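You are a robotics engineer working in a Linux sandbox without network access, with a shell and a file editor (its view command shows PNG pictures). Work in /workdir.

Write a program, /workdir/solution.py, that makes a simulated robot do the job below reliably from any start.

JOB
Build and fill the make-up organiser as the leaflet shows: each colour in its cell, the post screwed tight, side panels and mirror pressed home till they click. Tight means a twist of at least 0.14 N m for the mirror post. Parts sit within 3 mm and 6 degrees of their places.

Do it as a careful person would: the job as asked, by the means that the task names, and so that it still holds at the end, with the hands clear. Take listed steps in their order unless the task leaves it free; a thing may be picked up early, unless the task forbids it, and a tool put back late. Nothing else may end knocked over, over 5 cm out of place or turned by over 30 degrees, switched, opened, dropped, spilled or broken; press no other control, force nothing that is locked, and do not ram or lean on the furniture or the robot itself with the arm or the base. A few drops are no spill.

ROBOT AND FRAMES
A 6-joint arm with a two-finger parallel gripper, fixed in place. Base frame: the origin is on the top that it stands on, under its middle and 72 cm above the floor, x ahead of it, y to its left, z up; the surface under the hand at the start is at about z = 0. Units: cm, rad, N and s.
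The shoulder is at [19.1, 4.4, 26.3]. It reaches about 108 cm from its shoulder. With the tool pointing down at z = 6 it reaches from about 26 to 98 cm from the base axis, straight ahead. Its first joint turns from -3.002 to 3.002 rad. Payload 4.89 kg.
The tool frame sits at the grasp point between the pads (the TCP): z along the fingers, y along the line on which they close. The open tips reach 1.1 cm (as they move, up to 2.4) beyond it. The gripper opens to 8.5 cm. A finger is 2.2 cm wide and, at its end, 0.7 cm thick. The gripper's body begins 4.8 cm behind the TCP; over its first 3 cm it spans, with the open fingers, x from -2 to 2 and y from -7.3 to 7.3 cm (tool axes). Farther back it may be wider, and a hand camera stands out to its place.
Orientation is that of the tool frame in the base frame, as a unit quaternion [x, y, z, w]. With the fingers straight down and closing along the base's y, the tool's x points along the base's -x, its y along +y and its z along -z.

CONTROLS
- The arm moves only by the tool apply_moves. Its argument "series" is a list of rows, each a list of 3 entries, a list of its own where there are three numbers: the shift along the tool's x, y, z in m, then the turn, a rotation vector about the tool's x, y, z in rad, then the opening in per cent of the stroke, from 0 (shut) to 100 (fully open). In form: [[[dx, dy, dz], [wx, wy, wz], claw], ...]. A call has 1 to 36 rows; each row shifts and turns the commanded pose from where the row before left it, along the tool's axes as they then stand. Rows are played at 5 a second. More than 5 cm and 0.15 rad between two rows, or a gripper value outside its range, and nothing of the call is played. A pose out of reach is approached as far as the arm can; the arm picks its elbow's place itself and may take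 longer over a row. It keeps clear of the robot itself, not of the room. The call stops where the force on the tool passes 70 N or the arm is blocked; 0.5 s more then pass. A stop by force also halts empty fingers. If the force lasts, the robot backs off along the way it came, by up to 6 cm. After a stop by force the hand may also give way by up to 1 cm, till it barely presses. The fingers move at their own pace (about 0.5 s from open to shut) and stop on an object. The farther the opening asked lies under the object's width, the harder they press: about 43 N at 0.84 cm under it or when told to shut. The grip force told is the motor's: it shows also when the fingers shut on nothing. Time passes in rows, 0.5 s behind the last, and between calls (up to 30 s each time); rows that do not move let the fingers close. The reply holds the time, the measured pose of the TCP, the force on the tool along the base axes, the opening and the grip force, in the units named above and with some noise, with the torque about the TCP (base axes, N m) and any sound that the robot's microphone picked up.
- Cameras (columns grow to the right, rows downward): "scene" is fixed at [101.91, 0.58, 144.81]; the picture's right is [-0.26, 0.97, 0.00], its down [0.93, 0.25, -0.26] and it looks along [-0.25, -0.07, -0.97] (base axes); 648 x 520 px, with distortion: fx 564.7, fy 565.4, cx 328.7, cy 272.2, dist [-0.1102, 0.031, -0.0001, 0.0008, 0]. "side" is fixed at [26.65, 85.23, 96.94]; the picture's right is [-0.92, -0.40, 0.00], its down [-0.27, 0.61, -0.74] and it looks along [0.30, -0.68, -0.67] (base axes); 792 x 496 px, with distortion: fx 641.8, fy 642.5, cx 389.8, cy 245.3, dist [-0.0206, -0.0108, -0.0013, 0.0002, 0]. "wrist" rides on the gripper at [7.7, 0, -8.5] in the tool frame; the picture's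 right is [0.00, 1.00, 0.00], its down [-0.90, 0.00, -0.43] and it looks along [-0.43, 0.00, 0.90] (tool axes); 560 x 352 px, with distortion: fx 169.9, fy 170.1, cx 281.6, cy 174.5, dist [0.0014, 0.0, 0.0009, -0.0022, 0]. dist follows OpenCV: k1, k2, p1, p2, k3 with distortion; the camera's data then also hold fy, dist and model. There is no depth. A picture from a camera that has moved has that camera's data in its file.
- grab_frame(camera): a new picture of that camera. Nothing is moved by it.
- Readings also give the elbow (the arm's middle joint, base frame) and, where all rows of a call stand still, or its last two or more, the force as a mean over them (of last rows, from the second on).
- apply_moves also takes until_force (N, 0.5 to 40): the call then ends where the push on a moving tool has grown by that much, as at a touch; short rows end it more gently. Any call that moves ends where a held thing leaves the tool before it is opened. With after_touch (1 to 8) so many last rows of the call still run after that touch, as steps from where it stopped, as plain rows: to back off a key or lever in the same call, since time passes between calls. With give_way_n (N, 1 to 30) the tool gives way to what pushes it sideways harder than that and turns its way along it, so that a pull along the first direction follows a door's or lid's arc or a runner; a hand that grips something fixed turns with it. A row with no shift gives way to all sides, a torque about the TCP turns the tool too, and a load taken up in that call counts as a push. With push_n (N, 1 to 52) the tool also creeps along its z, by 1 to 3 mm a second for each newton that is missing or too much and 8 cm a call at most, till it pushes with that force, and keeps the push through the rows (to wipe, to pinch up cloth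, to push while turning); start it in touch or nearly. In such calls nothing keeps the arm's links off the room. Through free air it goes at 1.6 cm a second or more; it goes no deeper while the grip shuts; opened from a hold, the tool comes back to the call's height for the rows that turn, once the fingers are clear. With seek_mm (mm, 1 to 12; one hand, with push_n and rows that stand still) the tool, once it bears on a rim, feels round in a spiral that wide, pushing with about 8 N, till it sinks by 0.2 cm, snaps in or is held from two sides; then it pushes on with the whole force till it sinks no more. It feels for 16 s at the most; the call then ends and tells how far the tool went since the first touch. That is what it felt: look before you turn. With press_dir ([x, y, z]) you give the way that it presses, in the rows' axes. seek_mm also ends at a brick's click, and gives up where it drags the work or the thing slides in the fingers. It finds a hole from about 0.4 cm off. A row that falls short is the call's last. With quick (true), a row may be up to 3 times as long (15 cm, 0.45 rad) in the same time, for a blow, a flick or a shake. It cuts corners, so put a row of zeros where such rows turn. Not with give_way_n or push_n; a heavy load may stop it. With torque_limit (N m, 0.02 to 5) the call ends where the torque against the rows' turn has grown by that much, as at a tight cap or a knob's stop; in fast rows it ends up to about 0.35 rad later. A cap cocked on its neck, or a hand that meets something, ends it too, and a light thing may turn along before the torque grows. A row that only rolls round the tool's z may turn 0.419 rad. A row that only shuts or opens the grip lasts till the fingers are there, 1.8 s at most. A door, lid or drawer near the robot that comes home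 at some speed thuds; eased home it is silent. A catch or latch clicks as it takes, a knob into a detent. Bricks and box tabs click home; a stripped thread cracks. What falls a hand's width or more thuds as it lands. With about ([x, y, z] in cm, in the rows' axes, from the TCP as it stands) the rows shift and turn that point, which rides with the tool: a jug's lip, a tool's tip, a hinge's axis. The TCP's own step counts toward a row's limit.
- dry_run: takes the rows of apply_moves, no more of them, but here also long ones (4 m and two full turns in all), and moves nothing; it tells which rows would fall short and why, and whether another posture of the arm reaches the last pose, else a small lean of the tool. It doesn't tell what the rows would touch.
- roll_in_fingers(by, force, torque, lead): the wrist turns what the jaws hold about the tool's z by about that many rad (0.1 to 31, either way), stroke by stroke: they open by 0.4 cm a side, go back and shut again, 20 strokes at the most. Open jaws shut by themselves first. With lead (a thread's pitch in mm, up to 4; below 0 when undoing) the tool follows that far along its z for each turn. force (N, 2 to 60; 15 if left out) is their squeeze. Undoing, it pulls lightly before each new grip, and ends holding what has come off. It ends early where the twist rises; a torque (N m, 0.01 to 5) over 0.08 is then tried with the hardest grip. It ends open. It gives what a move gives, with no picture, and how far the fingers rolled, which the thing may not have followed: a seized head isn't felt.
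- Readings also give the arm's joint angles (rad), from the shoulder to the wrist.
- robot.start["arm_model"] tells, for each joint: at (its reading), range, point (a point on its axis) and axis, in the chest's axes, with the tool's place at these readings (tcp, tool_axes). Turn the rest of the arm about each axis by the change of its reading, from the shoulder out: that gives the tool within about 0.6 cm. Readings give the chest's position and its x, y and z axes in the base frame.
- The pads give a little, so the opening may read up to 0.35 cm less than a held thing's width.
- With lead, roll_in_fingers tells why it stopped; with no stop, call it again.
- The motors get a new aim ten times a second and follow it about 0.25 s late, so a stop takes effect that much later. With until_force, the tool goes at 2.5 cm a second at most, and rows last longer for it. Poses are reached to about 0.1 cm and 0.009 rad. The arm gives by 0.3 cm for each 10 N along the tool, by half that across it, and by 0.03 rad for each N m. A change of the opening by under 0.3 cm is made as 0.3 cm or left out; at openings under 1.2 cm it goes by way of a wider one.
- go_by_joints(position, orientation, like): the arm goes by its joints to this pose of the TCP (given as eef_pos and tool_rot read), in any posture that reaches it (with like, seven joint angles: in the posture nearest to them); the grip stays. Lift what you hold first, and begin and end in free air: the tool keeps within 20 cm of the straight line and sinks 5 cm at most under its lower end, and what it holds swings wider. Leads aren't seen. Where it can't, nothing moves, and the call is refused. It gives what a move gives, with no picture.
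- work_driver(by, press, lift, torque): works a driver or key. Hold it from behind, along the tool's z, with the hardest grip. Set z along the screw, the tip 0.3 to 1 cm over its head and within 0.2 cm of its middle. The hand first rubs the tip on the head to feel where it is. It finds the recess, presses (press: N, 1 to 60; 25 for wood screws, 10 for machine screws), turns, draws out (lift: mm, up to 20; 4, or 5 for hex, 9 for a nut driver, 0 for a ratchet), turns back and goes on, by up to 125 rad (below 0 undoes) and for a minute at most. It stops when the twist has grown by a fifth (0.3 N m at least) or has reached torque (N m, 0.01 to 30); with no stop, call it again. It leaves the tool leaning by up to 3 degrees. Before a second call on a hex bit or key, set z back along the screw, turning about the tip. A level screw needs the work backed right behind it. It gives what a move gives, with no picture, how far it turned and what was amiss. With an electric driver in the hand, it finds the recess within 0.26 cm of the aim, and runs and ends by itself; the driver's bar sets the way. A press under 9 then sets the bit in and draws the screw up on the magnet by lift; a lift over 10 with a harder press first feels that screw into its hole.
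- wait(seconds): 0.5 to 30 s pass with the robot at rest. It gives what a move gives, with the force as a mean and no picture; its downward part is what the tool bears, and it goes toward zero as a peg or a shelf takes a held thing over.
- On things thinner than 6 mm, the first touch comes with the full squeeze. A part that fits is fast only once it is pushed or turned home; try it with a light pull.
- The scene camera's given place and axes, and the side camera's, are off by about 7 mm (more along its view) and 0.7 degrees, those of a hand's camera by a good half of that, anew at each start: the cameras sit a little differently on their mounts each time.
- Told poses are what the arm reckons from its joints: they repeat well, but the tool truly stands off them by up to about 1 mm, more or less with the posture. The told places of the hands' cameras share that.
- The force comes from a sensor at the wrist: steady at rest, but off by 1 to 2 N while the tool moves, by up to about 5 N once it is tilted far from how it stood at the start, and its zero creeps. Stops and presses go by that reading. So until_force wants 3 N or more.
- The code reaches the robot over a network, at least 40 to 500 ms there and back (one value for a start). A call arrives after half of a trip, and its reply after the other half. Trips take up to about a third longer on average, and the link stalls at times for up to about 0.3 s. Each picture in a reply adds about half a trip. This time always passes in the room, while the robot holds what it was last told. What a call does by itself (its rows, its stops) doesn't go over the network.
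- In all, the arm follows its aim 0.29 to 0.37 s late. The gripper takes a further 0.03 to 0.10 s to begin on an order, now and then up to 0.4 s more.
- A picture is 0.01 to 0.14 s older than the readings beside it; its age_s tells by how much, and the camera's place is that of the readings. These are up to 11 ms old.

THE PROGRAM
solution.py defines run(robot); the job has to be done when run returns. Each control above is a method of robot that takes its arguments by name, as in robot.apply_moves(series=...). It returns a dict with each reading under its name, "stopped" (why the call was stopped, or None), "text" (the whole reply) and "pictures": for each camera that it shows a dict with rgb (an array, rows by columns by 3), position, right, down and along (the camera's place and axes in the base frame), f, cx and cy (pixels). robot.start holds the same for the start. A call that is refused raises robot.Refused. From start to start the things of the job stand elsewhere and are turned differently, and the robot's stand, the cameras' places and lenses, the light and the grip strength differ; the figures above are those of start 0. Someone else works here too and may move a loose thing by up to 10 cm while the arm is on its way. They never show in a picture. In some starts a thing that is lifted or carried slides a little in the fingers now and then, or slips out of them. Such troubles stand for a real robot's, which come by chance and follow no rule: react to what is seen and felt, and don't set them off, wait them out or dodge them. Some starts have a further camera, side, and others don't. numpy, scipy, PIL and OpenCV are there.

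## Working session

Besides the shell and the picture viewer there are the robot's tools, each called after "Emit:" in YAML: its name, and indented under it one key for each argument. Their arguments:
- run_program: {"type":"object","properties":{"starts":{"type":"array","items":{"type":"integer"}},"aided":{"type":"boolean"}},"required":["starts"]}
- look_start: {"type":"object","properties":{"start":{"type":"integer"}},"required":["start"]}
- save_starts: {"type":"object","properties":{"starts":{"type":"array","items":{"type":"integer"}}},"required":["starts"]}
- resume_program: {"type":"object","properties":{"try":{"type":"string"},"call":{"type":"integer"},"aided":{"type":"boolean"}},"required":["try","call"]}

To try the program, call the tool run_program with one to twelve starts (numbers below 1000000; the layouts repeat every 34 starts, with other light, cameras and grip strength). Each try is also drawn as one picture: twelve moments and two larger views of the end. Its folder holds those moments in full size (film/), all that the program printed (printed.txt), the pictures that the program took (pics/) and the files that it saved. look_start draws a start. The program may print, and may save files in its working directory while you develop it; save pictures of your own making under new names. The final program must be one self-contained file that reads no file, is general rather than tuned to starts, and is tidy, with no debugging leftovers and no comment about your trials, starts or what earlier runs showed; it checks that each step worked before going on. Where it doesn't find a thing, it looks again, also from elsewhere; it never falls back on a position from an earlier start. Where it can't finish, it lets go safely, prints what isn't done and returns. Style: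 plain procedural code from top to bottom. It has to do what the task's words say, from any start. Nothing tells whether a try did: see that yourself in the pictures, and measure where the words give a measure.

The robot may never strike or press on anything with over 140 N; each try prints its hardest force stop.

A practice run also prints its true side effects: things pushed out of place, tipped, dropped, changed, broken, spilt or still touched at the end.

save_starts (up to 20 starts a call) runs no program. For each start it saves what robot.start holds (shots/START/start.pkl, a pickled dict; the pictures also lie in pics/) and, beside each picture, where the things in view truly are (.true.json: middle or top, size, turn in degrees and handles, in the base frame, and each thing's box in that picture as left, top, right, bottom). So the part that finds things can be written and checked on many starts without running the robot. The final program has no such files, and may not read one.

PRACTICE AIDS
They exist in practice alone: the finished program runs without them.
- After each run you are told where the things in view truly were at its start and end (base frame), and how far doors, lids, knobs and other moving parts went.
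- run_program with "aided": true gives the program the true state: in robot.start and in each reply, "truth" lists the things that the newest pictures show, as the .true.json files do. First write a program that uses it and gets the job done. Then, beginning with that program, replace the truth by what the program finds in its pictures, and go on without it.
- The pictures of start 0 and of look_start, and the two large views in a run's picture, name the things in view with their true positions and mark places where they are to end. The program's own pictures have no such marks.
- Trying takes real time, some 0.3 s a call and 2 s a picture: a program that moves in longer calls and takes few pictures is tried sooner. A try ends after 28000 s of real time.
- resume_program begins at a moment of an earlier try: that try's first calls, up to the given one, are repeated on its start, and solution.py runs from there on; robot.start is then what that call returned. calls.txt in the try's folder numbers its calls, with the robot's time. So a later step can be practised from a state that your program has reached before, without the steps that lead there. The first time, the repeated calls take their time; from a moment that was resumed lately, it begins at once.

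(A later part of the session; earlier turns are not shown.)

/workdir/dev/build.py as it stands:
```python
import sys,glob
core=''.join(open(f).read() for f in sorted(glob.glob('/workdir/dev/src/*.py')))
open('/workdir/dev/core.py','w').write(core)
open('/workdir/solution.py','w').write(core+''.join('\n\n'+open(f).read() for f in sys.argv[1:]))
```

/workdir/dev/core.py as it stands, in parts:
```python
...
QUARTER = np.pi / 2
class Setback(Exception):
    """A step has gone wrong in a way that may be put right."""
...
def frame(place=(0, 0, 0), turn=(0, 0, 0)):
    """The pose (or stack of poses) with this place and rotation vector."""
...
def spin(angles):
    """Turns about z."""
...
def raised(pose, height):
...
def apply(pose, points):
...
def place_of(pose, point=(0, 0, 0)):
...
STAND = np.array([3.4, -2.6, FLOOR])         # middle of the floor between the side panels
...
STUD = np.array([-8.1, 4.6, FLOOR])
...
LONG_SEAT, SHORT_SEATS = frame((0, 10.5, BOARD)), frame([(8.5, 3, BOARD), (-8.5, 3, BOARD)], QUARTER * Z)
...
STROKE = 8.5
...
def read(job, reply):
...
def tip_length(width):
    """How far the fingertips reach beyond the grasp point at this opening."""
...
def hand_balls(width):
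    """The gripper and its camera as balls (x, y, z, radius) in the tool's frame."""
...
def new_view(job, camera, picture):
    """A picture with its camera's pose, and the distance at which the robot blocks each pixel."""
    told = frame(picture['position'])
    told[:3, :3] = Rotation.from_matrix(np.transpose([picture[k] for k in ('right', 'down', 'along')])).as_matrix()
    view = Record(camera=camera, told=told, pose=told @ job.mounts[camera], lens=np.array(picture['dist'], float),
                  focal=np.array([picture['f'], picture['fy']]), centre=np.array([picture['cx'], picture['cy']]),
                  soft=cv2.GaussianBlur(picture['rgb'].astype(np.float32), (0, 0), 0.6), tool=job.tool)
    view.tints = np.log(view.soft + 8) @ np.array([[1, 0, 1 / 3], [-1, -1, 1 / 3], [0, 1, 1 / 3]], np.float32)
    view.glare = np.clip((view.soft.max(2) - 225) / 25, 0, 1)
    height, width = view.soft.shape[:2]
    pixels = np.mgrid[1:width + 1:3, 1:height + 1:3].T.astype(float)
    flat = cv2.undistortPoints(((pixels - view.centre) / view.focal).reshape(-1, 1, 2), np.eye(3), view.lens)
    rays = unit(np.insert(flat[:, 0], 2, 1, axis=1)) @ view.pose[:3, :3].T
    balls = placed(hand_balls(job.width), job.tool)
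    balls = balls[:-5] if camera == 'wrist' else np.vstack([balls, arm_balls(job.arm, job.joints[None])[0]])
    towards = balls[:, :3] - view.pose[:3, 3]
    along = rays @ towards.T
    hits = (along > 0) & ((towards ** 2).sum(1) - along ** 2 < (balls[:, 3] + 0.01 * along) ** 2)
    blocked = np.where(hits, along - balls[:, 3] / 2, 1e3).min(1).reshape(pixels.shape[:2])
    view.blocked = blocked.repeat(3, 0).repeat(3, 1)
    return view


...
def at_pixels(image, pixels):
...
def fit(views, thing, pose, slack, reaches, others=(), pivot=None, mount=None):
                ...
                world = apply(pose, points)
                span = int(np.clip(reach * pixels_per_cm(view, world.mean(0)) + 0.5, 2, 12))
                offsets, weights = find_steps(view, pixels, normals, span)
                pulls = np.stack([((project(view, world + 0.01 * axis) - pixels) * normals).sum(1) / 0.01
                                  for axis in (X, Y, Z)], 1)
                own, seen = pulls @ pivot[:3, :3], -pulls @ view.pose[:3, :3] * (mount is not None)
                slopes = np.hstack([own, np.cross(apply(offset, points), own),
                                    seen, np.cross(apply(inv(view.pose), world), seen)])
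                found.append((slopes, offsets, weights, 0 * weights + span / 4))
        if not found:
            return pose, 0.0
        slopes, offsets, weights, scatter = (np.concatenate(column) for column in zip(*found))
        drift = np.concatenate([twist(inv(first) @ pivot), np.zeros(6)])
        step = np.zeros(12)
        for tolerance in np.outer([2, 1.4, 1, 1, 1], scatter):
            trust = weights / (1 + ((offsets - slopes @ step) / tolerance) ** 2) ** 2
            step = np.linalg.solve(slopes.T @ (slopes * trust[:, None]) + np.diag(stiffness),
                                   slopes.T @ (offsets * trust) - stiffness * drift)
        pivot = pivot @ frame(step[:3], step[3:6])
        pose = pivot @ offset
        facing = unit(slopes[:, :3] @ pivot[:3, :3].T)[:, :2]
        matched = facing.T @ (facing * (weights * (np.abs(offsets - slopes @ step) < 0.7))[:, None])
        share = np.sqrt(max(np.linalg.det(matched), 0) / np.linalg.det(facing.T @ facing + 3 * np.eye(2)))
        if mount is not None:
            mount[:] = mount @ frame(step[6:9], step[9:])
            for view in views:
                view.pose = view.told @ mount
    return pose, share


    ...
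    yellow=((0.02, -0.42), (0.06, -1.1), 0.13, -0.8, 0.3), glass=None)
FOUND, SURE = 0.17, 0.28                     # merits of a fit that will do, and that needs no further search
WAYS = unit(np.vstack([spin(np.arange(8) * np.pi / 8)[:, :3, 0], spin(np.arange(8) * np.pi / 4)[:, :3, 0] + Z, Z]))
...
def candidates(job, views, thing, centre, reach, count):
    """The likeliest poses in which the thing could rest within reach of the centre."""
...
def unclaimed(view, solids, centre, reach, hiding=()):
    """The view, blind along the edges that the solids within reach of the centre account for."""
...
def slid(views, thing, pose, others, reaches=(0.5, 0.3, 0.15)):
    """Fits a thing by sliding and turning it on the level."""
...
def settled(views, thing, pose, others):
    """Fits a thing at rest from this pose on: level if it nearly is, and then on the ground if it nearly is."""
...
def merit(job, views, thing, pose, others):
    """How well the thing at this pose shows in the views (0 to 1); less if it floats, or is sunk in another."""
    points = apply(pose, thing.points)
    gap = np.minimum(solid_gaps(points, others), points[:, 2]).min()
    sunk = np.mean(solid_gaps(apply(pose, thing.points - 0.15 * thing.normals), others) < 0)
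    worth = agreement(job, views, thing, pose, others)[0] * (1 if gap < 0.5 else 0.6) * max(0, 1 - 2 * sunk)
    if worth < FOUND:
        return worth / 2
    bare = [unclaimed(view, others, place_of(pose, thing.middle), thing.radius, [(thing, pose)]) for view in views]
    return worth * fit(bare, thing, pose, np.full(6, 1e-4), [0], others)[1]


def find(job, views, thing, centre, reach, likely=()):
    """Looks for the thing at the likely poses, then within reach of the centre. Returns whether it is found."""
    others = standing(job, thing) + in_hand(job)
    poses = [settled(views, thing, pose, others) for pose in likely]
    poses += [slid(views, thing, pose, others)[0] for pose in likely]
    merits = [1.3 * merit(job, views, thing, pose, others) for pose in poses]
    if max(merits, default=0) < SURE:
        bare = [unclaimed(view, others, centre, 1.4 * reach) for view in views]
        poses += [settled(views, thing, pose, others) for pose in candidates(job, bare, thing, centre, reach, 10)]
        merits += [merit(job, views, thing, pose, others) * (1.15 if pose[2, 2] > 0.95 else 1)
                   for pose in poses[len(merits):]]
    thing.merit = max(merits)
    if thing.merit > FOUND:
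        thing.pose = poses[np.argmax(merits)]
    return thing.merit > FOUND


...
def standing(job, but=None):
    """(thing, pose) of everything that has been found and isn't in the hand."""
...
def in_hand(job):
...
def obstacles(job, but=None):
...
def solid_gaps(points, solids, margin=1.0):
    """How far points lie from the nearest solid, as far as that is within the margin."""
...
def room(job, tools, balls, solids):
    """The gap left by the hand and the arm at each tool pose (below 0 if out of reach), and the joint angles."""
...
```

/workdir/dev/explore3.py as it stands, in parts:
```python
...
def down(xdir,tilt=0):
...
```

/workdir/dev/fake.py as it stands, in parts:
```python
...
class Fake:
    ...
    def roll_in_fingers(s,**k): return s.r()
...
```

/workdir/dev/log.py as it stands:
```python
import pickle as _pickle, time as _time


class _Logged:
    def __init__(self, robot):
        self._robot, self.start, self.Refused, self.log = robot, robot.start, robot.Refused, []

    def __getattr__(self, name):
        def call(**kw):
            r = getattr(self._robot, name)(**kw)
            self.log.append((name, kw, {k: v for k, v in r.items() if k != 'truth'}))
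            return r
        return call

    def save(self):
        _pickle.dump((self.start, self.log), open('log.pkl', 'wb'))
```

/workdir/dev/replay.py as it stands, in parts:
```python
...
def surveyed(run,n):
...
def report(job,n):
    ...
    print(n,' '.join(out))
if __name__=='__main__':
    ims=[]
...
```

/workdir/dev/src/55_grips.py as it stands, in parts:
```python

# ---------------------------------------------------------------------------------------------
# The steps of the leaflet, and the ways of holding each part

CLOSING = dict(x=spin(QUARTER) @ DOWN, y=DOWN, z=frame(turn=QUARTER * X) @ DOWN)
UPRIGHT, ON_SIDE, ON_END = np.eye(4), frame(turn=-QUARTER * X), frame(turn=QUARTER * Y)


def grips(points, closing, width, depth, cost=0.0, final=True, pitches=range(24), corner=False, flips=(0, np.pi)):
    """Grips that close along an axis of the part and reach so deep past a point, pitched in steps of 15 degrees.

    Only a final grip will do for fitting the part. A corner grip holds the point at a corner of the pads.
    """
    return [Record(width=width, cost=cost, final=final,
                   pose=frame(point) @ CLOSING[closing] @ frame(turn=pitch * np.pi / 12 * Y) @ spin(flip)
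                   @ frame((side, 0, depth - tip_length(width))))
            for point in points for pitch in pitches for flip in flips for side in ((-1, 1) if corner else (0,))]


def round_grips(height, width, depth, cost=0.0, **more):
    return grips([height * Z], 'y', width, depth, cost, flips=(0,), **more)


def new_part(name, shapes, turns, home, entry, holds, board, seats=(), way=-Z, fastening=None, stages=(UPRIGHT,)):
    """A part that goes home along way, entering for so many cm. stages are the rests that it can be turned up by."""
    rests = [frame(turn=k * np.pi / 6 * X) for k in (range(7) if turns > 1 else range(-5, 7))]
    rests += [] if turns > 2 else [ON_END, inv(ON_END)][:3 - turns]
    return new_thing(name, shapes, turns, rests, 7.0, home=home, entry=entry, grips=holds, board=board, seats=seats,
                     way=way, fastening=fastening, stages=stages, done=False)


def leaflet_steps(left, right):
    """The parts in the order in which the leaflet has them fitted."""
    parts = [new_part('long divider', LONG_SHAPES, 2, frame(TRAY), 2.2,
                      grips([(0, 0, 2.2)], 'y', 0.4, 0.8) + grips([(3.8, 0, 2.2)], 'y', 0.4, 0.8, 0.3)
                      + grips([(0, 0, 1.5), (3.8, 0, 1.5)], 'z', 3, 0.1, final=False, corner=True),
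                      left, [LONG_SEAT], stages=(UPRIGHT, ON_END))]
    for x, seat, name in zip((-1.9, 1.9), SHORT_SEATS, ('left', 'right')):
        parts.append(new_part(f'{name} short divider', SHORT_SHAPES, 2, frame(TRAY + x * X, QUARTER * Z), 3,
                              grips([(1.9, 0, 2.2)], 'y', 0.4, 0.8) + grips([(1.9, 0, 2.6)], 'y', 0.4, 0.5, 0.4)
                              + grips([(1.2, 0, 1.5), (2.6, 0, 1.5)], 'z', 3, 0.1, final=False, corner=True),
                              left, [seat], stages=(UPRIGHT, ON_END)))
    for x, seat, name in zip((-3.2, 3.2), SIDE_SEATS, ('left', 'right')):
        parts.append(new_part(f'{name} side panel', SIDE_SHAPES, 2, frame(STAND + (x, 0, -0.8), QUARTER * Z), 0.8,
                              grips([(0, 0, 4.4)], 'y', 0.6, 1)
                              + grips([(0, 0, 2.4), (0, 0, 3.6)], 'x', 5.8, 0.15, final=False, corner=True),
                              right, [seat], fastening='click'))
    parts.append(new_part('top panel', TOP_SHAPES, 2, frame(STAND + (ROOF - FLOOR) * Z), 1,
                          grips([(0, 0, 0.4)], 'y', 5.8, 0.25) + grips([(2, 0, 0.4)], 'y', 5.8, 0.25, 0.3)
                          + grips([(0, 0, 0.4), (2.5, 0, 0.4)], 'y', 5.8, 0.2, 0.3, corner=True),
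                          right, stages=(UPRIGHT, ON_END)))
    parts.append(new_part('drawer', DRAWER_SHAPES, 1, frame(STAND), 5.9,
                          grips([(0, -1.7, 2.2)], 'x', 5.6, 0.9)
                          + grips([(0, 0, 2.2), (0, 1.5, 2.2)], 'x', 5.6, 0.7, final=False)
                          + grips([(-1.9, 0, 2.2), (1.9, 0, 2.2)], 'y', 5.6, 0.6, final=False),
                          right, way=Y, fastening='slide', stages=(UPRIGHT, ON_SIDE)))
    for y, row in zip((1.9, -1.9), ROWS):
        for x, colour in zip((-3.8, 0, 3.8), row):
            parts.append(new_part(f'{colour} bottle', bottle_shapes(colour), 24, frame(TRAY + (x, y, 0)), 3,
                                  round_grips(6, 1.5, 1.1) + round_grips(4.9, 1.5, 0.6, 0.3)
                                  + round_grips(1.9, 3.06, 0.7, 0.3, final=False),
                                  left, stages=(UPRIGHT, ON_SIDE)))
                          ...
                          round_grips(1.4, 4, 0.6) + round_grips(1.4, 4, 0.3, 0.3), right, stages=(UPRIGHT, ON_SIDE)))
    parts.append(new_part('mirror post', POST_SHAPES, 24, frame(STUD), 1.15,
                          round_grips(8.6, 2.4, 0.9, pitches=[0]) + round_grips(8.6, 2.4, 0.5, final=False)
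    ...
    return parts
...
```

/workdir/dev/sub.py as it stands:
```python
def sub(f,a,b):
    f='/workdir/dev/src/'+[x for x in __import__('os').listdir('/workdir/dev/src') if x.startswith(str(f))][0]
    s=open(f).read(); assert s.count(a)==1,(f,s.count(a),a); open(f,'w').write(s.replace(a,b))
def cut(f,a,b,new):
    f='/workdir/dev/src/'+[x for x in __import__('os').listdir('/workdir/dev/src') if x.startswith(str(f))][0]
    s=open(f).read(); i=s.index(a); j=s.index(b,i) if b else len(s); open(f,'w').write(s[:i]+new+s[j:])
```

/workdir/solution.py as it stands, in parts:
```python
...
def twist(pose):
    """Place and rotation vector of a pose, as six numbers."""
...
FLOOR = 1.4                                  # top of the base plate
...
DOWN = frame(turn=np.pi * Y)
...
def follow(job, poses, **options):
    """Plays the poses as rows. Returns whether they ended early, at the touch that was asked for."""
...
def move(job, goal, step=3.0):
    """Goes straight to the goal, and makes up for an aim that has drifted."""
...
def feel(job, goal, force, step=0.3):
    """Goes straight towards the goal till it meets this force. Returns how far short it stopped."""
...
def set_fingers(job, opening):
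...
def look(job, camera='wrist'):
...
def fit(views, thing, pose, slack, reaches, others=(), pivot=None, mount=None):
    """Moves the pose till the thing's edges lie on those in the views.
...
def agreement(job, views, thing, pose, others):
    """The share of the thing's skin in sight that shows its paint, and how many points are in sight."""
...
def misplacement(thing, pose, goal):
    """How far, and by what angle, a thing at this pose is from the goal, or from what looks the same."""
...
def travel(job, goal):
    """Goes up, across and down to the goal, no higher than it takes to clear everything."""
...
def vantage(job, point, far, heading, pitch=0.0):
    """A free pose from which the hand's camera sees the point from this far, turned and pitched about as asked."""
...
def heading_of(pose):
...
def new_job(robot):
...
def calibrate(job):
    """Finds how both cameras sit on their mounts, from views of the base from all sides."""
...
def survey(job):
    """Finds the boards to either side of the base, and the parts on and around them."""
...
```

View /tmp/a.png

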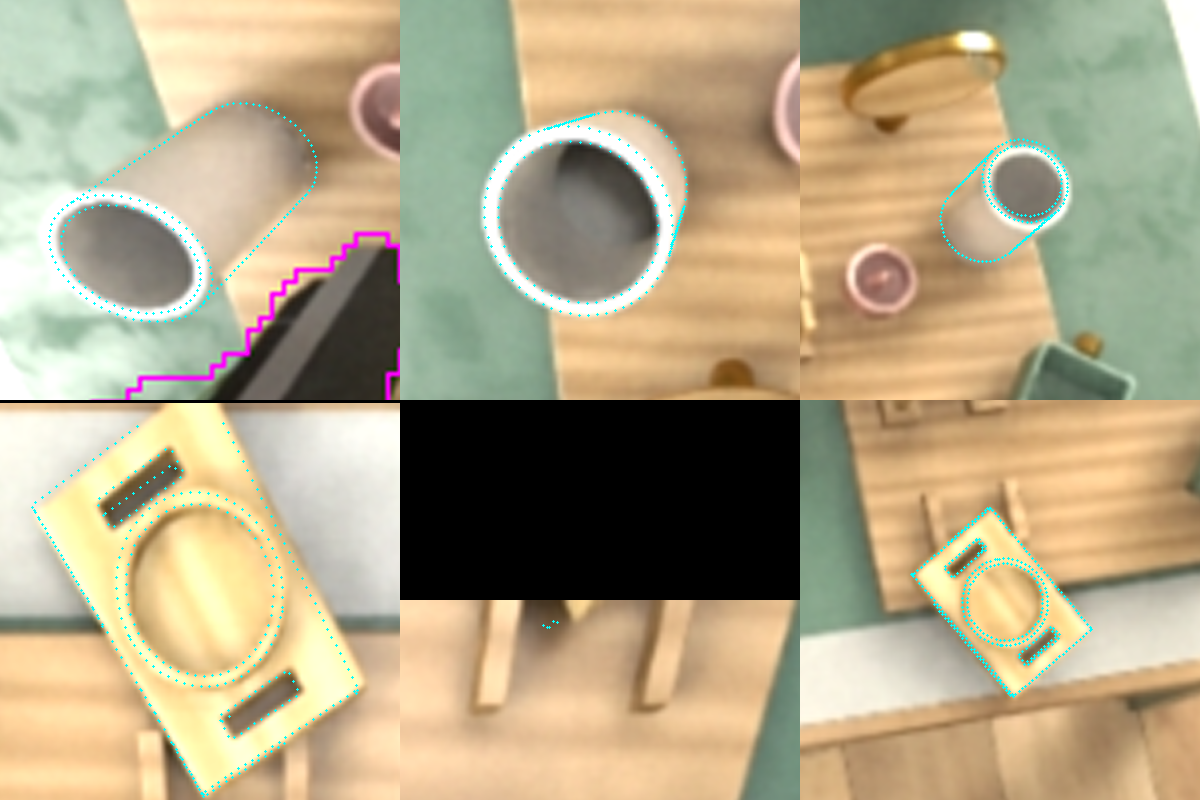

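```bash
cd /workdir/dev; python - <<'E'
from sub import *
sub('40',"found.append((slopes, offsets, weights, 0 * weights + span / 4))","found.append((slopes, offsets, weights, 0 * weights + span / 4, 0.75 + 0.5 * at_pixels(view.glare, pixels)))")
sub('40',"slopes, offsets, weights, scatter = (","slopes, offsets, weights, scatter, leeway = (")
sub('40',"slopes @ step) < 0.7))","slopes @ step) < leeway))")
sub('40',"    view.glare = np.clip((view.soft.max(2) - 225) / 25, 0, 1)\n","    view.glare = np.clip((cv2.dilate(view.soft.max(2), None) - 225) / 25, 0, 1)\n")
cut('45','def find(',None,'''def find(job, views, thing, centre, reach, likely=()):
    """Looks for the thing at the likely poses, then within reach of the centre. Returns whether it is found."""
    others = standing(job, thing) + in_hand(job)
    poses = [settled(views, thing, pose, others) for pose in likely]
    poses += [slid(views, thing, pose, others)[0] for pose in likely]
    merits = [1.15 * merit(job, views, thing, pose, others) for pose in poses]
    if max(merits, default=0) < CERTAIN:
        bare = [unclaimed(view, others, centre, 1.4 * reach) for view in views]
        poses += [settled(views, thing, pose, others) for pose in candidates(job, bare, thing, centre, reach, 10)]
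        merits += [merit(job, views, thing, pose, others) for pose in poses[len(merits):]]
    thing.merit = max(merits)
    if thing.merit > FOUND:
        thing.pose = poses[np.argmax(merits)]
    return thing.merit > FOUND
''')
sub('45',"    if worth < FOUND:","    worth *= 1 if pose[2, 2] > 0.95 else 0.85\n    if worth < FOUND:")
sub('45',"FOUND, SURE = 0.17, 0.28                     # merits of a fit that will do, and that needs no further search","FOUND, SURE, CERTAIN = 0.17, 0.3, 0.55       # merits of a fit: worth a closer look, good to act on, beyond doubt")
sub('45','less if it floats, or is sunk in another."""','less if it is tilted, floats or is sunk in another."""')

open('src/70_choose.py','w').write('''

# ---------------------------------------------------------------------------------------------
# Choosing a grip

TAKING, LEAVING = 1.3, 0.8                   # how much wider than the part the fingers open to take it and to leave it
SPARE_PLACES = frame([(x, y, 0) for x in (-9, 0, 9) for y in (-14, 13)])      # on the mat, before and behind the base


def lean_costs(tools):
    """What it costs to hold the hand off the vertical. The fingers have to close about level."""
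    lean = np.arccos(np.clip(-tools[..., 2, 2], -1, 1))
    return np.where((lean < 1.65) & (np.abs(tools[..., 2, 1]) < 0.45), lean ** 2 + np.abs(tools[..., 2, 1]), np.inf)


def easiest(job, tools, checks):
    """The cost and the index of the easiest of the tool poses.

    Each check is a shift, a distance back along the fingers, an opening, and solids to keep clear of there.
    """
    costs = lean_costs(tools)
    for shift, back, opening, solids in checks:
        left = np.isfinite(costs)
        if left.any():
            gap, joints = room(job, frame(shift) @ tools[left] @ frame(-back * Z), hand_balls(min(opening, STROKE)), solids)
            winding = 0.002 * np.abs(joints[:, 5] - job.joints[5]) + 0.1 * np.maximum(np.abs(joints[:, 5]) - 2.5, 0)
            costs[left] += np.where(gap > 0.08, 0.4 * np.maximum(0.5 - gap, 0) + winding, np.inf)
    return costs.min(), costs.argmin()


def easiest_take(job, part, grip):
    """The cost of taking the part by this grip, and the best of its like-looking poses to take it in."""
    poses, wide = part.pose @ part.turns, grip.width + TAKING
    others, everything = obstacles(job, part), obstacles(job)
    cost, best = easiest(job, poses @ grip.pose, [(0 * Z, 0, grip.width, others), (3 * Z, 0, grip.width, others),
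                                                  *[(0 * Z, back, wide, everything) for back in (0, 1.5, 3.5, 7)]])
    return cost, poses[best]


def easiest_put(job, part, held_by, width, goals, back):
    """The cost of bringing the part to one of the goals from so far back, and the best of them."""
    others = obstacles(job, part)
    cost, best = easiest(job, goals @ held_by, [(0 * Z, 0, width, others), (back / 2, 0, width, others), (back, 0, width, others),
                                                *[(0 * Z, far, width + LEAVING, others) for far in (0, 1.5, 3.5, 7)]])
    return cost, goals[best]


def choose(job, part, goals, back, final):
    """The easiest grip by which the part can be both taken and brought to one of the goals, if there is any."""
    grips = [grip for grip in part.grips if grip.final or not final]
    poses = np.array([grip.pose for grip in grips])[:, None]
    bounds = (lean_costs(part.pose @ part.turns @ poses).min(1) + lean_costs(goals @ poses).min(1)
              + [grip.cost for grip in grips])
    best = None
    for k in np.argsort(bounds):
        least, grip = best.cost if best else np.inf, grips[k]
        if bounds[k] >= least - 0.05:
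            break
        taking, pose = easiest_take(job, part, grip)
        if taking + grip.cost < least:
            putting, goal = easiest_put(job, part, grip.pose, grip.width, goals, back)
            if taking + putting + grip.cost < least:
                best = Record(cost=taking + putting + grip.cost, grip=grip, pose=pose, goal=goal, final=final)
    return best


def way_home(job, part):
    """The poses in which the fingers may leave the part at its home, and the way back to where it enters."""
    return job.base.pose @ frame(part.handover) @ part.home @ part.turns, job.base.pose[:3, :3] @ (-part.way * (part.entry + 1))


def spare_poses(job, part, rest):
    """Free poses in which the part can be set down in this rest: on the mat, or a thin one on end in a slot of the base."""
    if rest is IN_SLOT:
        poses = job.base.pose @ frame([STAND + (x, 0, -0.8) for x in (-3.2, 3.2)])[:, None] @ spin([QUARTER, -QUARTER])
    else:
        poses = job.layout @ SPARE_PLACES[:, None] @ spin(np.arange(8) * np.pi / 4)
    rests = (rest @ part.turns[:1 if rest is UPRIGHT else 2] @ frame(-part.middle))
    rests = raised(rests, -apply(rests, part.edges[0])[..., 2].min(1))
    poses = (poses[:, :, None] @ rests).reshape(-1, 4, 4)
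    gap = solid_gaps(apply(raised(poses, 0.1), part.points), obstacles(job, part), 2).min(1)
    return poses[gap > (0.03 if rest is IN_SLOT else 1.5)]


def plan(job, part):
    """How to take the part: so as to bring it home, or else so as to set it down where it can be taken better."""
    choice = choose(job, part, *way_home(job, part), True)
    for rest in part.stages:
        goals = spare_poses(job, part, rest) if choice is None else []
        if len(goals):
            choice = choose(job, part, goals, 2 * Z, False)
    if choice is None:
        raise Setback('there is no way to take it')
    return choice
''')
sub('55',"UPRIGHT, ON_SIDE, ON_END = np.eye(4), frame(turn=-QUARTER * X), frame(turn=QUARTER * Y)","UPRIGHT, ON_SIDE, ON_END, IN_SLOT = frame(turn=QUARTER * np.array([0 * X, -X, Y, Y]))")
s=open('src/55_grips.py').read()
s=s.replace("left, [LONG_SEAT], stages=(UPRIGHT, ON_END))","left, [LONG_SEAT], stages=(UPRIGHT, IN_SLOT))").replace("left, [seat], stages=(UPRIGHT, ON_END))","left, [seat], stages=(UPRIGHT, IN_SLOT))")
s=s.replace("seats=(), way=-Z, fastening=None, stages=(UPRIGHT,)):","seats=(), fastening=None, stages=(UPRIGHT,),\n             way=-Z, handover=(0, 0, 0)):")
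s=s.replace('''"""A part that goes home along way, entering for so many cm. stages are the rests that it can be turned up by."""''','''"""A part that enters its place along way, for so many cm, till the fingers leave it at home plus handover.

    stages are the rests by way of which it can be turned upright.
    """''')
s=s.replace("way=way, fastening=fastening, stages=stages, done=False)","way=way, handover=handover, fastening=fastening, stages=stages, done=False)")
s=s.replace("DRAWER_SHAPES, 1, frame(STAND), 5.9,","DRAWER_SHAPES, 1, frame(STAND), 3,")
s=s.replace("right, way=Y, fastening='slide', stages=(UPRIGHT, ON_SIDE)))","right, fastening='slide', stages=(UPRIGHT, ON_SIDE), way=Y, handover=(0, -2.8, 0.13)))")
s=s.replace("frame(STUD), 1.15,","frame(STUD), 1.15,")
open('src/55_grips.py','w').write(s)
E
python build.py; cat > d6.py <<'E'
from replay import *
def show(job,p):
    t=time.time()
    try: c=plan(job,p)
    except Setback as e: print('  ',p.name,e,round(time.time()-t,1)); return
    l=lambda T:np.degrees(np.arccos(np.clip(-T[2,2],-1,1)))
    print('   %-20s cost %.2f final %d lean %.0f/%.0f at %s t %.1f'%(p.name,c.cost,c.final,l(c.pose@c.grip.pose),l(c.goal@c.grip.pose),place_of(c.grip.pose,tip_length(c.grip.width)*Z).round(1),time.time()-t))
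    return c
if __name__=='__main__':
  for a in sys.argv[1:]:
    run,n=map(int,a.split(':')); job=surveyed(run,n); report(job,n)
    for p in job.parts:
        if p.pose is not None: show(job,p)
        p.pose=job.base.pose@p.home
E
python d6.py 10:22 10:33
```

```text
22 lefboa 44 rigboa 36 londiv 81 lefsho 48 rigsho 51 lefsid 59 rigsid 72 toppan 66 dra 45 red 61 pin 39 ora 55 blu 20!3.0/-90 tea 54 yel 56 brucup 82 rindis 65 mirpos 63 mir 42
   long divider         cost 0.18 final 1 lean 0/0 at [0.  0.  1.4] t 0.2
   left short divider   cost 0.15 final 1 lean 0/0 at [1.9 0.  1.4] t 0.2
   right short divider  cost 0.14 final 1 lean 0/0 at [1.9 0.  1.4] t 0.2
   left side panel      cost 0.01 final 1 lean 0/0 at [0.  0.  3.4] t 0.1
   right side panel     cost 0.01 final 1 lean 0/0 at [0.  0.  3.4] t 0.1
   top panel            cost 0.85 final 1 lean 17/15 at [-1.   0.   0.5] t 0.9
   drawer               cost 0.07 final 1 lean 0/0 at [ 0.  -1.7  1.3] t 0.2
   red bottle           cost 0.00 final 1 lean 0/0 at [0.  0.  4.9] t 0.2
   pink bottle          cost 0.00 final 1 lean 0/0 at [0.  0.  4.9] t 0.2
   orange bottle        cost 0.00 final 1 lean 0/0 at [0.  0.  4.9] t 0.2
   blue bottle          cost 0.56 final 1 lean 21/15 at [0.3 0.  4.9] t 0.6
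   teal bottle          cost 0.15 final 1 lean 15/15 at [-0.3  0.   4.9] t 0.2
   yellow bottle        cost 0.00 final 1 lean 0/0 at [0.  0.  4.9] t 0.2
   brush cup            cost 0.01 final 1 lean 0/0 at [0.  0.  4.6] t 0.2
   ring dish            cost 0.16 final 1 lean 0/0 at [0.  0.  0.8] t 0.2
   mirror post          cost 0.00 final 1 lean 0/0 at [0.  0.  7.7] t 0.2
   mirror               cost 0.17 final 1 lean 15/15 at [0.3 0.  8.2] t 0.2
33 lefboa 26 rigboa 31 londiv 41 lefsho 58 rigsho 62 lefsid 61 rigsid 49 toppan 56!0.7/-3 dra 38 red 43 pin 43 ora 22!2.9/3 blu 43 tea 41 yel 33!0.4/2 brucup 40!1.9/156 rindis 42 mirpos 48 mir 36
   long divider         cost 0.20 final 1 lean 0/0 at [0.  0.  1.4] t 0.4
   left short divider   cost 0.15 final 1 lean 0/0 at [1.9 0.  1.4] t 0.2
   right short divider  cost 0.14 final 1 lean 0/0 at [1.9 0.  1.4] t 0.2
   left side panel      cost 0.01 final 1 lean 0/0 at [0.  0.  3.4] t 0.1
   right side panel     cost 0.01 final 1 lean 0/0 at [0.  0.  3.4] t 0.1
   top panel            cost 0.72 final 1 lean 13/15 at [1.  0.  0.5] t 0.6
   drawer               cost 0.06 final 1 lean 0/0 at [ 0.  -1.7  1.3] t 0.2
   red bottle           cost 0.00 final 1 lean 0/0 at [0.  0.  4.9] t 0.2
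   pink bottle          cost 0.00 final 1 lean 0/0 at [0.  0.  4.9] t 0.2
   orange bottle there is no way to take it 0.4
   blue bottle          cost 0.00 final 1 lean 0/0 at [0.  0.  4.9] t 0.3
   teal bottle          cost 0.15 final 1 lean 15/15 at [-0.3  0.   4.9] t 0.3
   yellow bottle        cost 0.27 final 1 lean 14/15 at [-0.3  0.   4.9] t 0.4
   brush cup there is no way to take it 0.4
   ring dish            cost 0.16 final 1 lean 0/0 at [0.  0.  0.8] t 0.2
   mirror post          cost 0.00 final 1 lean 0/0 at [0.  0.  7.7] t 0.2
   mirror               cost 0.18 final 1 lean 15/15 at [0.3 0.  8.2] t 0.2
```

```bash
cd /workdir/dev; cat > src/75_watch.py <<'E'


# ---------------------------------------------------------------------------------------------
# Keeping track

def at_home(job, part):
    off, angle = misplacement(part, part.pose, job.base.pose @ part.home)
    return off < (0.25 if part.fastening == 'slide' else 0.4) and angle < 0.11


def views_of(job, point, far):
    """Two pictures of the point, from different sides."""
    views, heading = [], heading_of(job.aim) + np.pi
    if job.held is None:
        job.opening = STROKE
    for turn, pitch in ((0, 0.25), (-np.sign(job.joints[5]) * QUARTER, -0.25)):
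        travel(job, vantage(job, point, far, heading - turn, pitch))
        views.append(look(job))
    return views


def follow_base(job, views):
    """Finds the base anew, as it lies loose. What has been fitted goes with it."""
    base, before = job.base, job.base.pose
    fitted = [(part, inv(before) @ part.pose) for part in job.parts if part.done]
    base.pose, share = slid(views, base, before, standing(job, base) + in_hand(job), (0.6, 0.3, 0.15, 0.15))
    if share < 0.4:
        for part, _ in fitted:
            part.pose = None
        find(job, views, base, before[:3, 3], 14, [before])
    for part, seat in fitted:
        part.pose = base.pose @ seat
    if share < 0.4:
        base.pose, share = slid(views, base, base.pose, standing(job, base) + in_hand(job), (0.3, 0.15))
    return share > 0.3


def review(job, views, centre, reach):
    """Follows up the parts within reach of the centre that the views show not to be where they were."""
    for part in job.parts:
        if part is not job.held and part.pose is not None and norm(part.pose[:3, 3] - centre) < reach:
            before = part.pose
            share, count = agreement(job, views, part, before, standing(job, part) + in_hand(job))
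            if share < 0.25 and count > 40:
                find(job, views, part, before[:3, 3], 12, [before])
                part.pose = part.pose if part.merit > SURE else before
                part.done = part.done and at_home(job, part)


def locate(job, part):
    """Looks for the part where it was, then ever farther about, and lastly from close by."""
    sides = [part.board.side, 0, -part.board.side]
    places = [(place_of(job.layout, (30 * side, y, 0)), 32, 24) for side in sides for y in (-14, 4)]
    if part.pose is not None:
        last = place_of(part.pose, part.middle) * (1, 1, 0) + 2 * Z
        places = [(last, 17, 8), (last, 27, 20)] + places
    for point, far, reach in places:
        views = views_of(job, point, far)
        if find(job, views, part, point, reach, [] if part.pose is None else [part.pose]) and far > 20:
            point = place_of(part.pose, part.middle)
            views = views_of(job, point, 17)
            find(job, views, part, point, 6, [part.pose])
        review(job, views, point, 20)
        if part.merit > SURE:
            return
    raise Setback('it is nowhere to be seen')


def lookouts(job, tool):
    """Two free poses to look from with open fingers: straight behind the tool pose, and beside that."""
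    for back in range(6, 20, 2):
        tools = tool @ frame([(0, 0, -back), (0, 6, -back), (0, -6, -back)])
        gap = room(job, tools, hand_balls(STROKE), obstacles(job))[0]
        if gap[0] > 0.5 and gap[1:].max() > 0.5:
            return tools[0], tools[1 + gap[1:].argmax()]
    raise Setback('there is no place to look from')


def follow_hold(job, view, least):
    """Finds how the held part lies in the fingers, and takes that on if it has slid by more than least."""
    part, believed = job.held, job.tool @ job.hold
    pose, share = fit([view], part, believed, [0.5, 0.002, 0.5, 0.001, 0.15, 0.001], (0.6, 0.4, 0.2, 0.15), pivot=job.tool)
    slide = norm(apply(pose, part.points) - apply(believed, part.points), axis=1).max()
    if slide > least and share > 0.3:
        job.hold = inv(job.tool) @ pose
E
cat > src/80_handle.py <<'E'


# ---------------------------------------------------------------------------------------------
# Taking, fitting and leaving a part

NUDGES = [radius * np.array([np.cos(angle), np.sin(angle), 0])
          for radius, turns in ((0, [0]), (0.13, [0, 3, 1.5, 4.5]), (0, [0]), (0.17, [0.75, 3.75, 2.25, 5.25]),
                                (0, [0]), (0.27, [0, 3, 1.5, 4.5]))
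          for angle in np.multiply(turns, np.pi / 3)]


def take(job, part, choice):
    """Looks at the part from behind the chosen grip, and takes it."""
    behind, beside = lookouts(job, choice.pose @ choice.grip.pose)
    job.opening, part.pose = STROKE, choice.pose
    travel(job, beside)
    views = [look(job)]
    move(job, behind)
    views.append(look(job))
    centre = place_of(part.pose, part.middle)
    find(job, views, part, centre, 6, [part.pose])
    if part.merit < SURE or agreement(job, views[1:], part, part.pose, standing(job, part))[0] < 0.25:
        raise Setback('it does not show where it was')
    review(job, views, centre, 20)
    if np.any(misplacement(part, part.pose, choice.pose) > (1.5, 0.3)):
        return False
    choice = plan(job, part)
    goal = choice.pose @ choice.grip.pose
    job.grip, job.opening = choice.grip, min(choice.grip.width + TAKING, STROKE)
    if norm(twist(inv(behind) @ goal)[3:]) > 0.35:
        travel(job, goal @ frame(-7 * Z))
    move(job, goal @ frame(-5 * Z), 1.5)
    if feel(job, goal, 6) > 0.25:
        job.grip.cost += 0.3
        move(job, job.aim @ frame(-6 * Z), 1)
        raise Setback('the fingers met something on their way')
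    miss = twist(inv(job.tool) @ goal)
    set_fingers(job, 0)
    if abs(job.width - job.grip.width) > 0.45:
        job.grip.cost += 0.3
        withdraw(job, max(job.width, job.grip.width) + TAKING, 6)
        raise Setback('the fingers did not close on it as they should')
    job.held, job.hold = part, frame(miss[:3] * (1, 0, 1), miss[3:] * Y) @ inv(job.grip.pose)
    job.taken_at = choice.pose
    move(job, raised(job.aim, 2.5), 0.6)
    return choice


def withdraw(job, opening, far):
    """Opens the fingers and draws them back."""
    if job.held:
        job.held.pose, job.held = job.tool @ job.hold, None
    set_fingers(job, opening)
    move(job, job.aim @ frame(-far * Z), 1.2)


def set_down(job, goal):
    """Lowers the held part to the goal till it stands, and leaves it there."""
    travel(job, raised(goal @ inv(job.hold), 2.5))
    feel(job, raised(goal @ inv(job.hold), -0.8), 4, 0.2)
    move(job, raised(job.aim, 0.05))
    withdraw(job, job.grip.width + LEAVING, 7)


def put_aside(job):
    """Sets the held part down at a spare place, or else where it was taken."""
    part = job.held
    goals = np.concatenate([spare_poses(job, part, rest) for rest in part.stages])
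    cost, goal = easiest_put(job, part, inv(job.hold), job.grip.width, goals, 2 * Z) if len(goals) else (np.inf, None)
    set_down(job, goal if cost < np.inf else job.taken_at)


def insert(job, part, goal):
    """Feels the held part into its place, shifting it a little whenever it meets the rim."""
    seat, tries = inv(job.base.pose) @ goal, 0
    back = -part.way * (part.entry + 0.5)
    leeway = dict(click=0.55, screw=1.3).get(part.fastening, 0.3)
    across = np.eye(3) if part.way[2] else np.array([X, 0.5 * Z, Y]).T

    def tool_at(shift):
        return job.base.pose @ frame(shift) @ seat @ inv(job.hold)

    travel(job, tool_at(back - part.way + Z))
    for tries, nudge in enumerate(NUDGES):
        if not nudge.any():
            move(job, tool_at(back - part.way + Z), 1)
            view = look(job)
            if not follow_base(job, [view]) and not follow_base(job, views_of(job, job.base.pose[:3, 3], 30)):
                raise Setback('the base does not show clearly')
            follow_hold(job, view, 0.1 if tries else 0.3)
        nudge = across @ nudge
        travel(job, tool_at(nudge + back)) if norm((job.aim - tool_at(back))[:3, 3]) > 3 else move(job, tool_at(nudge + back), 1)
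        job.clicked = False
        if feel(job, tool_at(nudge + 0.15 * part.way), 9 if part.way[2] else 4, 0.25) < leeway + 0.15:
            return
        move(job, tool_at(nudge + back), 0.5)
    raise Setback('it does not go in')


def press_home(job):
    """Presses the held part down, harder step by step, till it clicks."""
    start = job.aim
    for depth in np.arange(0.3, 2.5, 0.25):
        if job.clicked or job.reply['contact_force'][2] > 50:
            break
        follow(job, [raised(start, -depth)] * 2)
    follow(job, [job.tool])
    if not job.clicked:
        withdraw(job, job.grip.width + LEAVING, 7)
        raise Setback('it did not click')


def screw_tight(job, part):
    """Screws the held post down till it is tight."""
    part.pose, job.held = job.base.pose @ part.home, None
    for _ in range(5):
        read(job, job.robot.roll_in_fingers(by=20, force=20, torque=0.2, lead=1))
        job.aim, job.opening = job.tool, job.width
        if 'rose to the torque' in str(job.reply['stopped']):
            return
    withdraw(job, job.grip.width + LEAVING, 7)
    raise Setback('it does not get tight')


def push_shut(job, drawer):
    """Pushes the drawer home by its knob, with the edges of the shut fingers."""
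    pushes = frame((0, -5.7, 1.4)) @ spin([QUARTER, -QUARTER])[:, None] @ DOWN @ frame(turn=np.outer([0, 0.2, -0.2], Y))
    pushes = (job.base.pose @ drawer.home @ pushes @ frame(-tip_length(0) * Z)).reshape(-1, 4, 4)
    out = -job.base.pose[:3, 1]
    far = np.clip((drawer.pose - job.base.pose @ drawer.home)[:3, 3] @ out, 0, 4) + 0.8
    cost, best = easiest(job, pushes, [(out * shift, 0, 0, obstacles(job, drawer)) for shift in (0, far)])
    if cost == np.inf:
        raise Setback('there is no room to push it shut')
    job.opening = 0
    travel(job, frame(out * far + 3 * Z) @ pushes[best])
    feel(job, frame(out * far) @ pushes[best], 5)
    feel(job, frame(-0.1 * out) @ pushes[best], 4, 0.2)
    move(job, frame(out) @ job.aim, 0.5)
    drawer.pose = job.base.pose @ drawer.home
    move(job, raised(job.aim, 1), 1)


def check(job, part):
    """Looks whether the part that the fingers have just left is at home."""
    behind, beside = lookouts(job, job.aim)
    move(job, behind, 1.5)
    set_fingers(job, STROKE)
    views = [look(job)]
    move(job, beside)
    views.append(look(job))
    follow_base(job, views)
    find(job, views, part, part.pose[:3, 3], 6, [job.base.pose @ part.home])
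    if part.merit < FOUND or not at_home(job, part):
        raise Setback('it does not sit in its place')
    part.done = True


# ---------------------------------------------------------------------------------------------
# The job

def advance(job, part):
    """Brings the part one step on: to a better rest, or home."""
    if part.merit < SURE:
        locate(job, part)
    off, angle = misplacement(part, part.pose, job.base.pose @ part.home)
    if part.fastening == 'slide' and off < 3.5 and angle < 0.1:
        push_shut(job, part)
        return check(job, part)
    if part.fastening is None and at_home(job, part):
        part.done = True
        return
    choice = take(job, part, plan(job, part))
    if not choice:
        return
    if not choice.final:
        return set_down(job, choice.goal)
    insert(job, part, choice.goal)
    if part.fastening == 'click':
        press_home(job)
    if part.fastening == 'screw':
        screw_tight(job, part)
    else:
        follow(job, [job.tool])
    withdraw(job, job.grip.width + LEAVING, 0)
    if part.fastening == 'slide':
        withdraw(job, job.opening, 5)
        push_shut(job, part)
    check(job, part)


def install(job, part):
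    """Gets the part home, starting afresh after each setback."""
    for _ in range(10):
        try:
            if job.held:
                put_aside(job)
            advance(job, part)
        except Setback as trouble:
            print(f'{part.name}: {trouble}; looking again')
            part.merit = 0
        if part.done:
            return


def run(robot):
    job = new_job(robot)
    try:
        calibrate(job)
        survey(job)
        for _ in range(3):
            for part in job.parts:
                if not part.done:
                    install(job, part)
            views = views_of(job, place_of(job.base.pose, FLOOR * Z), 27)
            follow_base(job, views)
            review(job, views, job.base.pose[:3, 3], 25)
            if all(part.done for part in job.parts):
                break
    except (Setback, robot.Refused) as trouble:
        print(f'Cannot go on: {trouble}')
    undone = [part.name for part in job.parts if not part.done]
    print('Not done: ' + ', '.join(undone) if undone else 'The organiser is built and filled.')
E
cat > trace.py <<'E'


# ---- development trace
np.set_printoptions(suppress=True, linewidth=200, precision=2)
_LINES, _STATES = [], []


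def _note(job, *a):
    _LINES.append('%4d %5.0f ' % (len(job.robot.log), job.reply['time']) + ' '.join(str(x) for x in a))


def _wrap(name, after):
    inner = globals()[name]

    def outer(job, *a, **k):
        before = dict(base=job.base.pose, hold=getattr(job, 'hold', None), t=_time.time(),
                      pose=[getattr(x, 'pose', None) for x in a if hasattr(x, 'shapes')])
        try:
            out = inner(job, *a, **k)
        except Setback as e:
            if not hasattr(e, 'told'):
                e.told = True
                _note(job, '!!', name, e)
            raise
        after(job, out, before, *a, **k)
        return out
    globals()[name] = outer


def _found(job, out, b, views, thing, *a):
    old = b['pose'][0]
    _note(job, ' find', thing.name, '%.2f' % thing.merit, '' if old is None or not out else misplacement(thing, thing.pose, old),
          '' if thing.pose is None or job.base.pose is None else place_of(inv(job.base.pose) @ thing.pose), '' if thing.pose is None else 'up %.2f' % thing.pose[2, 2], '%.0fs' % (_time.time() - b['t']))
    _STATES.append((len(job.robot.log), thing.name, {t.name: t.pose for t in job.things}, dict(job.balances), {k: v.copy() for k, v in job.mounts.items()}, job.held and job.held.name, getattr(job, 'hold', None)))


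_lean = lambda T: round(np.degrees(np.arccos(np.clip(-T[2, 2], -1, 1))))
_wrap('find', _found)
_wrap('feel', lambda job, out, b, goal, force, *a: _note(job, ' feel', force, 'short %.2f' % out, 'miss', (job.tool - job.aim)[:3, 3], 'F', job.reply['contact_force'], job.reply.get('heard') or ''))
_wrap('plan', lambda job, c, b, part: _note(job, ' plan %.2f' % c.cost, 'final' if c.final else 'STAGE', _lean(c.pose @ c.grip.pose), _lean(c.goal @ c.grip.pose), place_of(c.grip.pose, tip_length(c.grip.width) * Z)))
_wrap('take', lambda job, out, b, *a: _note(job, ' took', bool(out), job.width, job.reply['finger_force']))
_wrap('follow_base', lambda job, out, b, *a: _note(job, ' base', out, twist(inv(b['base']) @ job.base.pose)[[0, 1, 5]] * (1, 1, 10)))
_wrap('follow_hold', lambda job, out, b, view, least: _note(job, ' hold', (lambda r: '%s %.2f' % (twist(inv(job.tool) @ r[0] @ inv(b['hold']))[[0, 2, 4]], r[1]))(fit([view], job.held, job.tool @ b['hold'], [0.5, 0.002, 0.5, 0.001, 0.15, 0.001], (0.6, 0.4, 0.2, 0.15), pivot=job.tool)), 'TAKEN' if job.hold is not b['hold'] else ''))
_wrap('press_home', lambda job, out, b: _note(job, ' pressed', [r['contact_force'][2] for n, k, r in job.robot.log[-6:] if 'contact_force' in r]))
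_wrap('screw_tight', lambda job, out, b, part: _note(job, ' screwed', place_of(inv(job.base.pose) @ job.tool @ job.hold), job.reply['text'].split('\n')[-3:]))
_wrap('advance', lambda job, out, b, part: _note(job, '==', part.name, 'done' if part.done else 'on'))
for _name in ('locate', 'insert', 'check', 'set_down', 'push_shut', 'travel'):
    _wrap(_name, lambda *a, **k: 0)
_run = run


def run(robot):
    robot = _Logged(robot)
    try:
        _run(robot)
    finally:
        open('trace.txt', 'w').write('\n'.join(_LINES) + '\n')
        _pickle.dump(_STATES, open('states.pkl', 'wb'))
        robot.save()
        print('calls', len(robot.log), 'cpu', round(_time.process_time()))
E
python build.py log.py trace.py; python -m pyflakes ../solution.py 2>&1 | head; python -c "import sys; sys.path[:0]=['..']; import solution"; wc -l ../solution.py
```

```text
python3.13: No module named pyflakes
1489 ../solution.py
```

```bash
cd /workdir/dev; python - <<'E'
from sub import *
sub('80',"""    job.taken_at = choice.pose
    move(job, raised(job.aim, 2.5), 0.6)
""","""    job.taken_at = choice.pose
""")
sub('80',"""    leeway = dict(click=0.55, screw=1.3).get(part.fastening, 0.3)
""","")
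sub('80',"< leeway + 0.15:","< LEEWAYS[part.fastening] + 0.15:")
sub('80',"NUDGES = ","LEEWAYS = {None: 0.3, 'slide': 0.3, 'click': 0.55, 'screw': 1.3}      # how far short of home a part stops till it is fastened\nNUDGES = ")
cut('80',"def advance(","def install(",'''def entered(job, part):
    """Whether the part stands in its place, if not yet pressed or screwed down."""
    homes = raised(job.base.pose @ part.home, np.arange(0, LEEWAYS[part.fastening], 0.1))
    return any(np.all(misplacement(part, part.pose, home) < (0.35, 0.11)) for home in homes)


def advance(job, part):
    """Brings the part one step on: to a better rest, or home."""
    if part.merit < SURE:
        locate(job, part)
    off, angle = misplacement(part, part.pose, job.base.pose @ part.home)
    if part.fastening == 'slide' and off < 3.5 and angle < 0.1:
        push_shut(job, part)
        return check(job, part)
    if part.fastening is None and at_home(job, part):
        part.done = True
        return
    choice = take(job, part, plan(job, part))
    if not choice:
        return
    if not (choice.final and entered(job, part)):
        move(job, raised(job.aim, 2.5), 0.6)
        if not choice.final:
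            return set_down(job, choice.goal)
        insert(job, part, choice.goal)
    if part.fastening == 'click':
        press_home(job)
    if part.fastening == 'screw':
        screw_tight(job, part)
    part.done = part.fastening in ('click', 'screw')
    withdraw(job, job.grip.width + LEAVING, 0)
    if part.fastening == 'slide':
        withdraw(job, job.opening, 5)
        push_shut(job, part)
    check(job, part)


''')
sub('80',"""    if job.held:
        job.held.pose, job.held = job.tool @ job.hold, None
    set_fingers""","""    if job.held:
        follow(job, [job.tool])
        job.held.pose, job.held = job.tool @ job.hold, None
    set_fingers""")
sub('80',"""    follow(job, [job.tool])
    if not job.clicked:""","""    if not job.clicked:""")
sub('80',"    move(job, raised(job.aim, 0.05))\n","")
sub('80',"    job.taken_at = choice.pose\n","    job.taken_at, job.clicked = choice.pose, False\n")
sub('80',"        job.clicked = False\n        if feel","        if feel")
E
python build.py log.py trace.py; cd ..; python -c "import solution"
```

```text
(no output)
```

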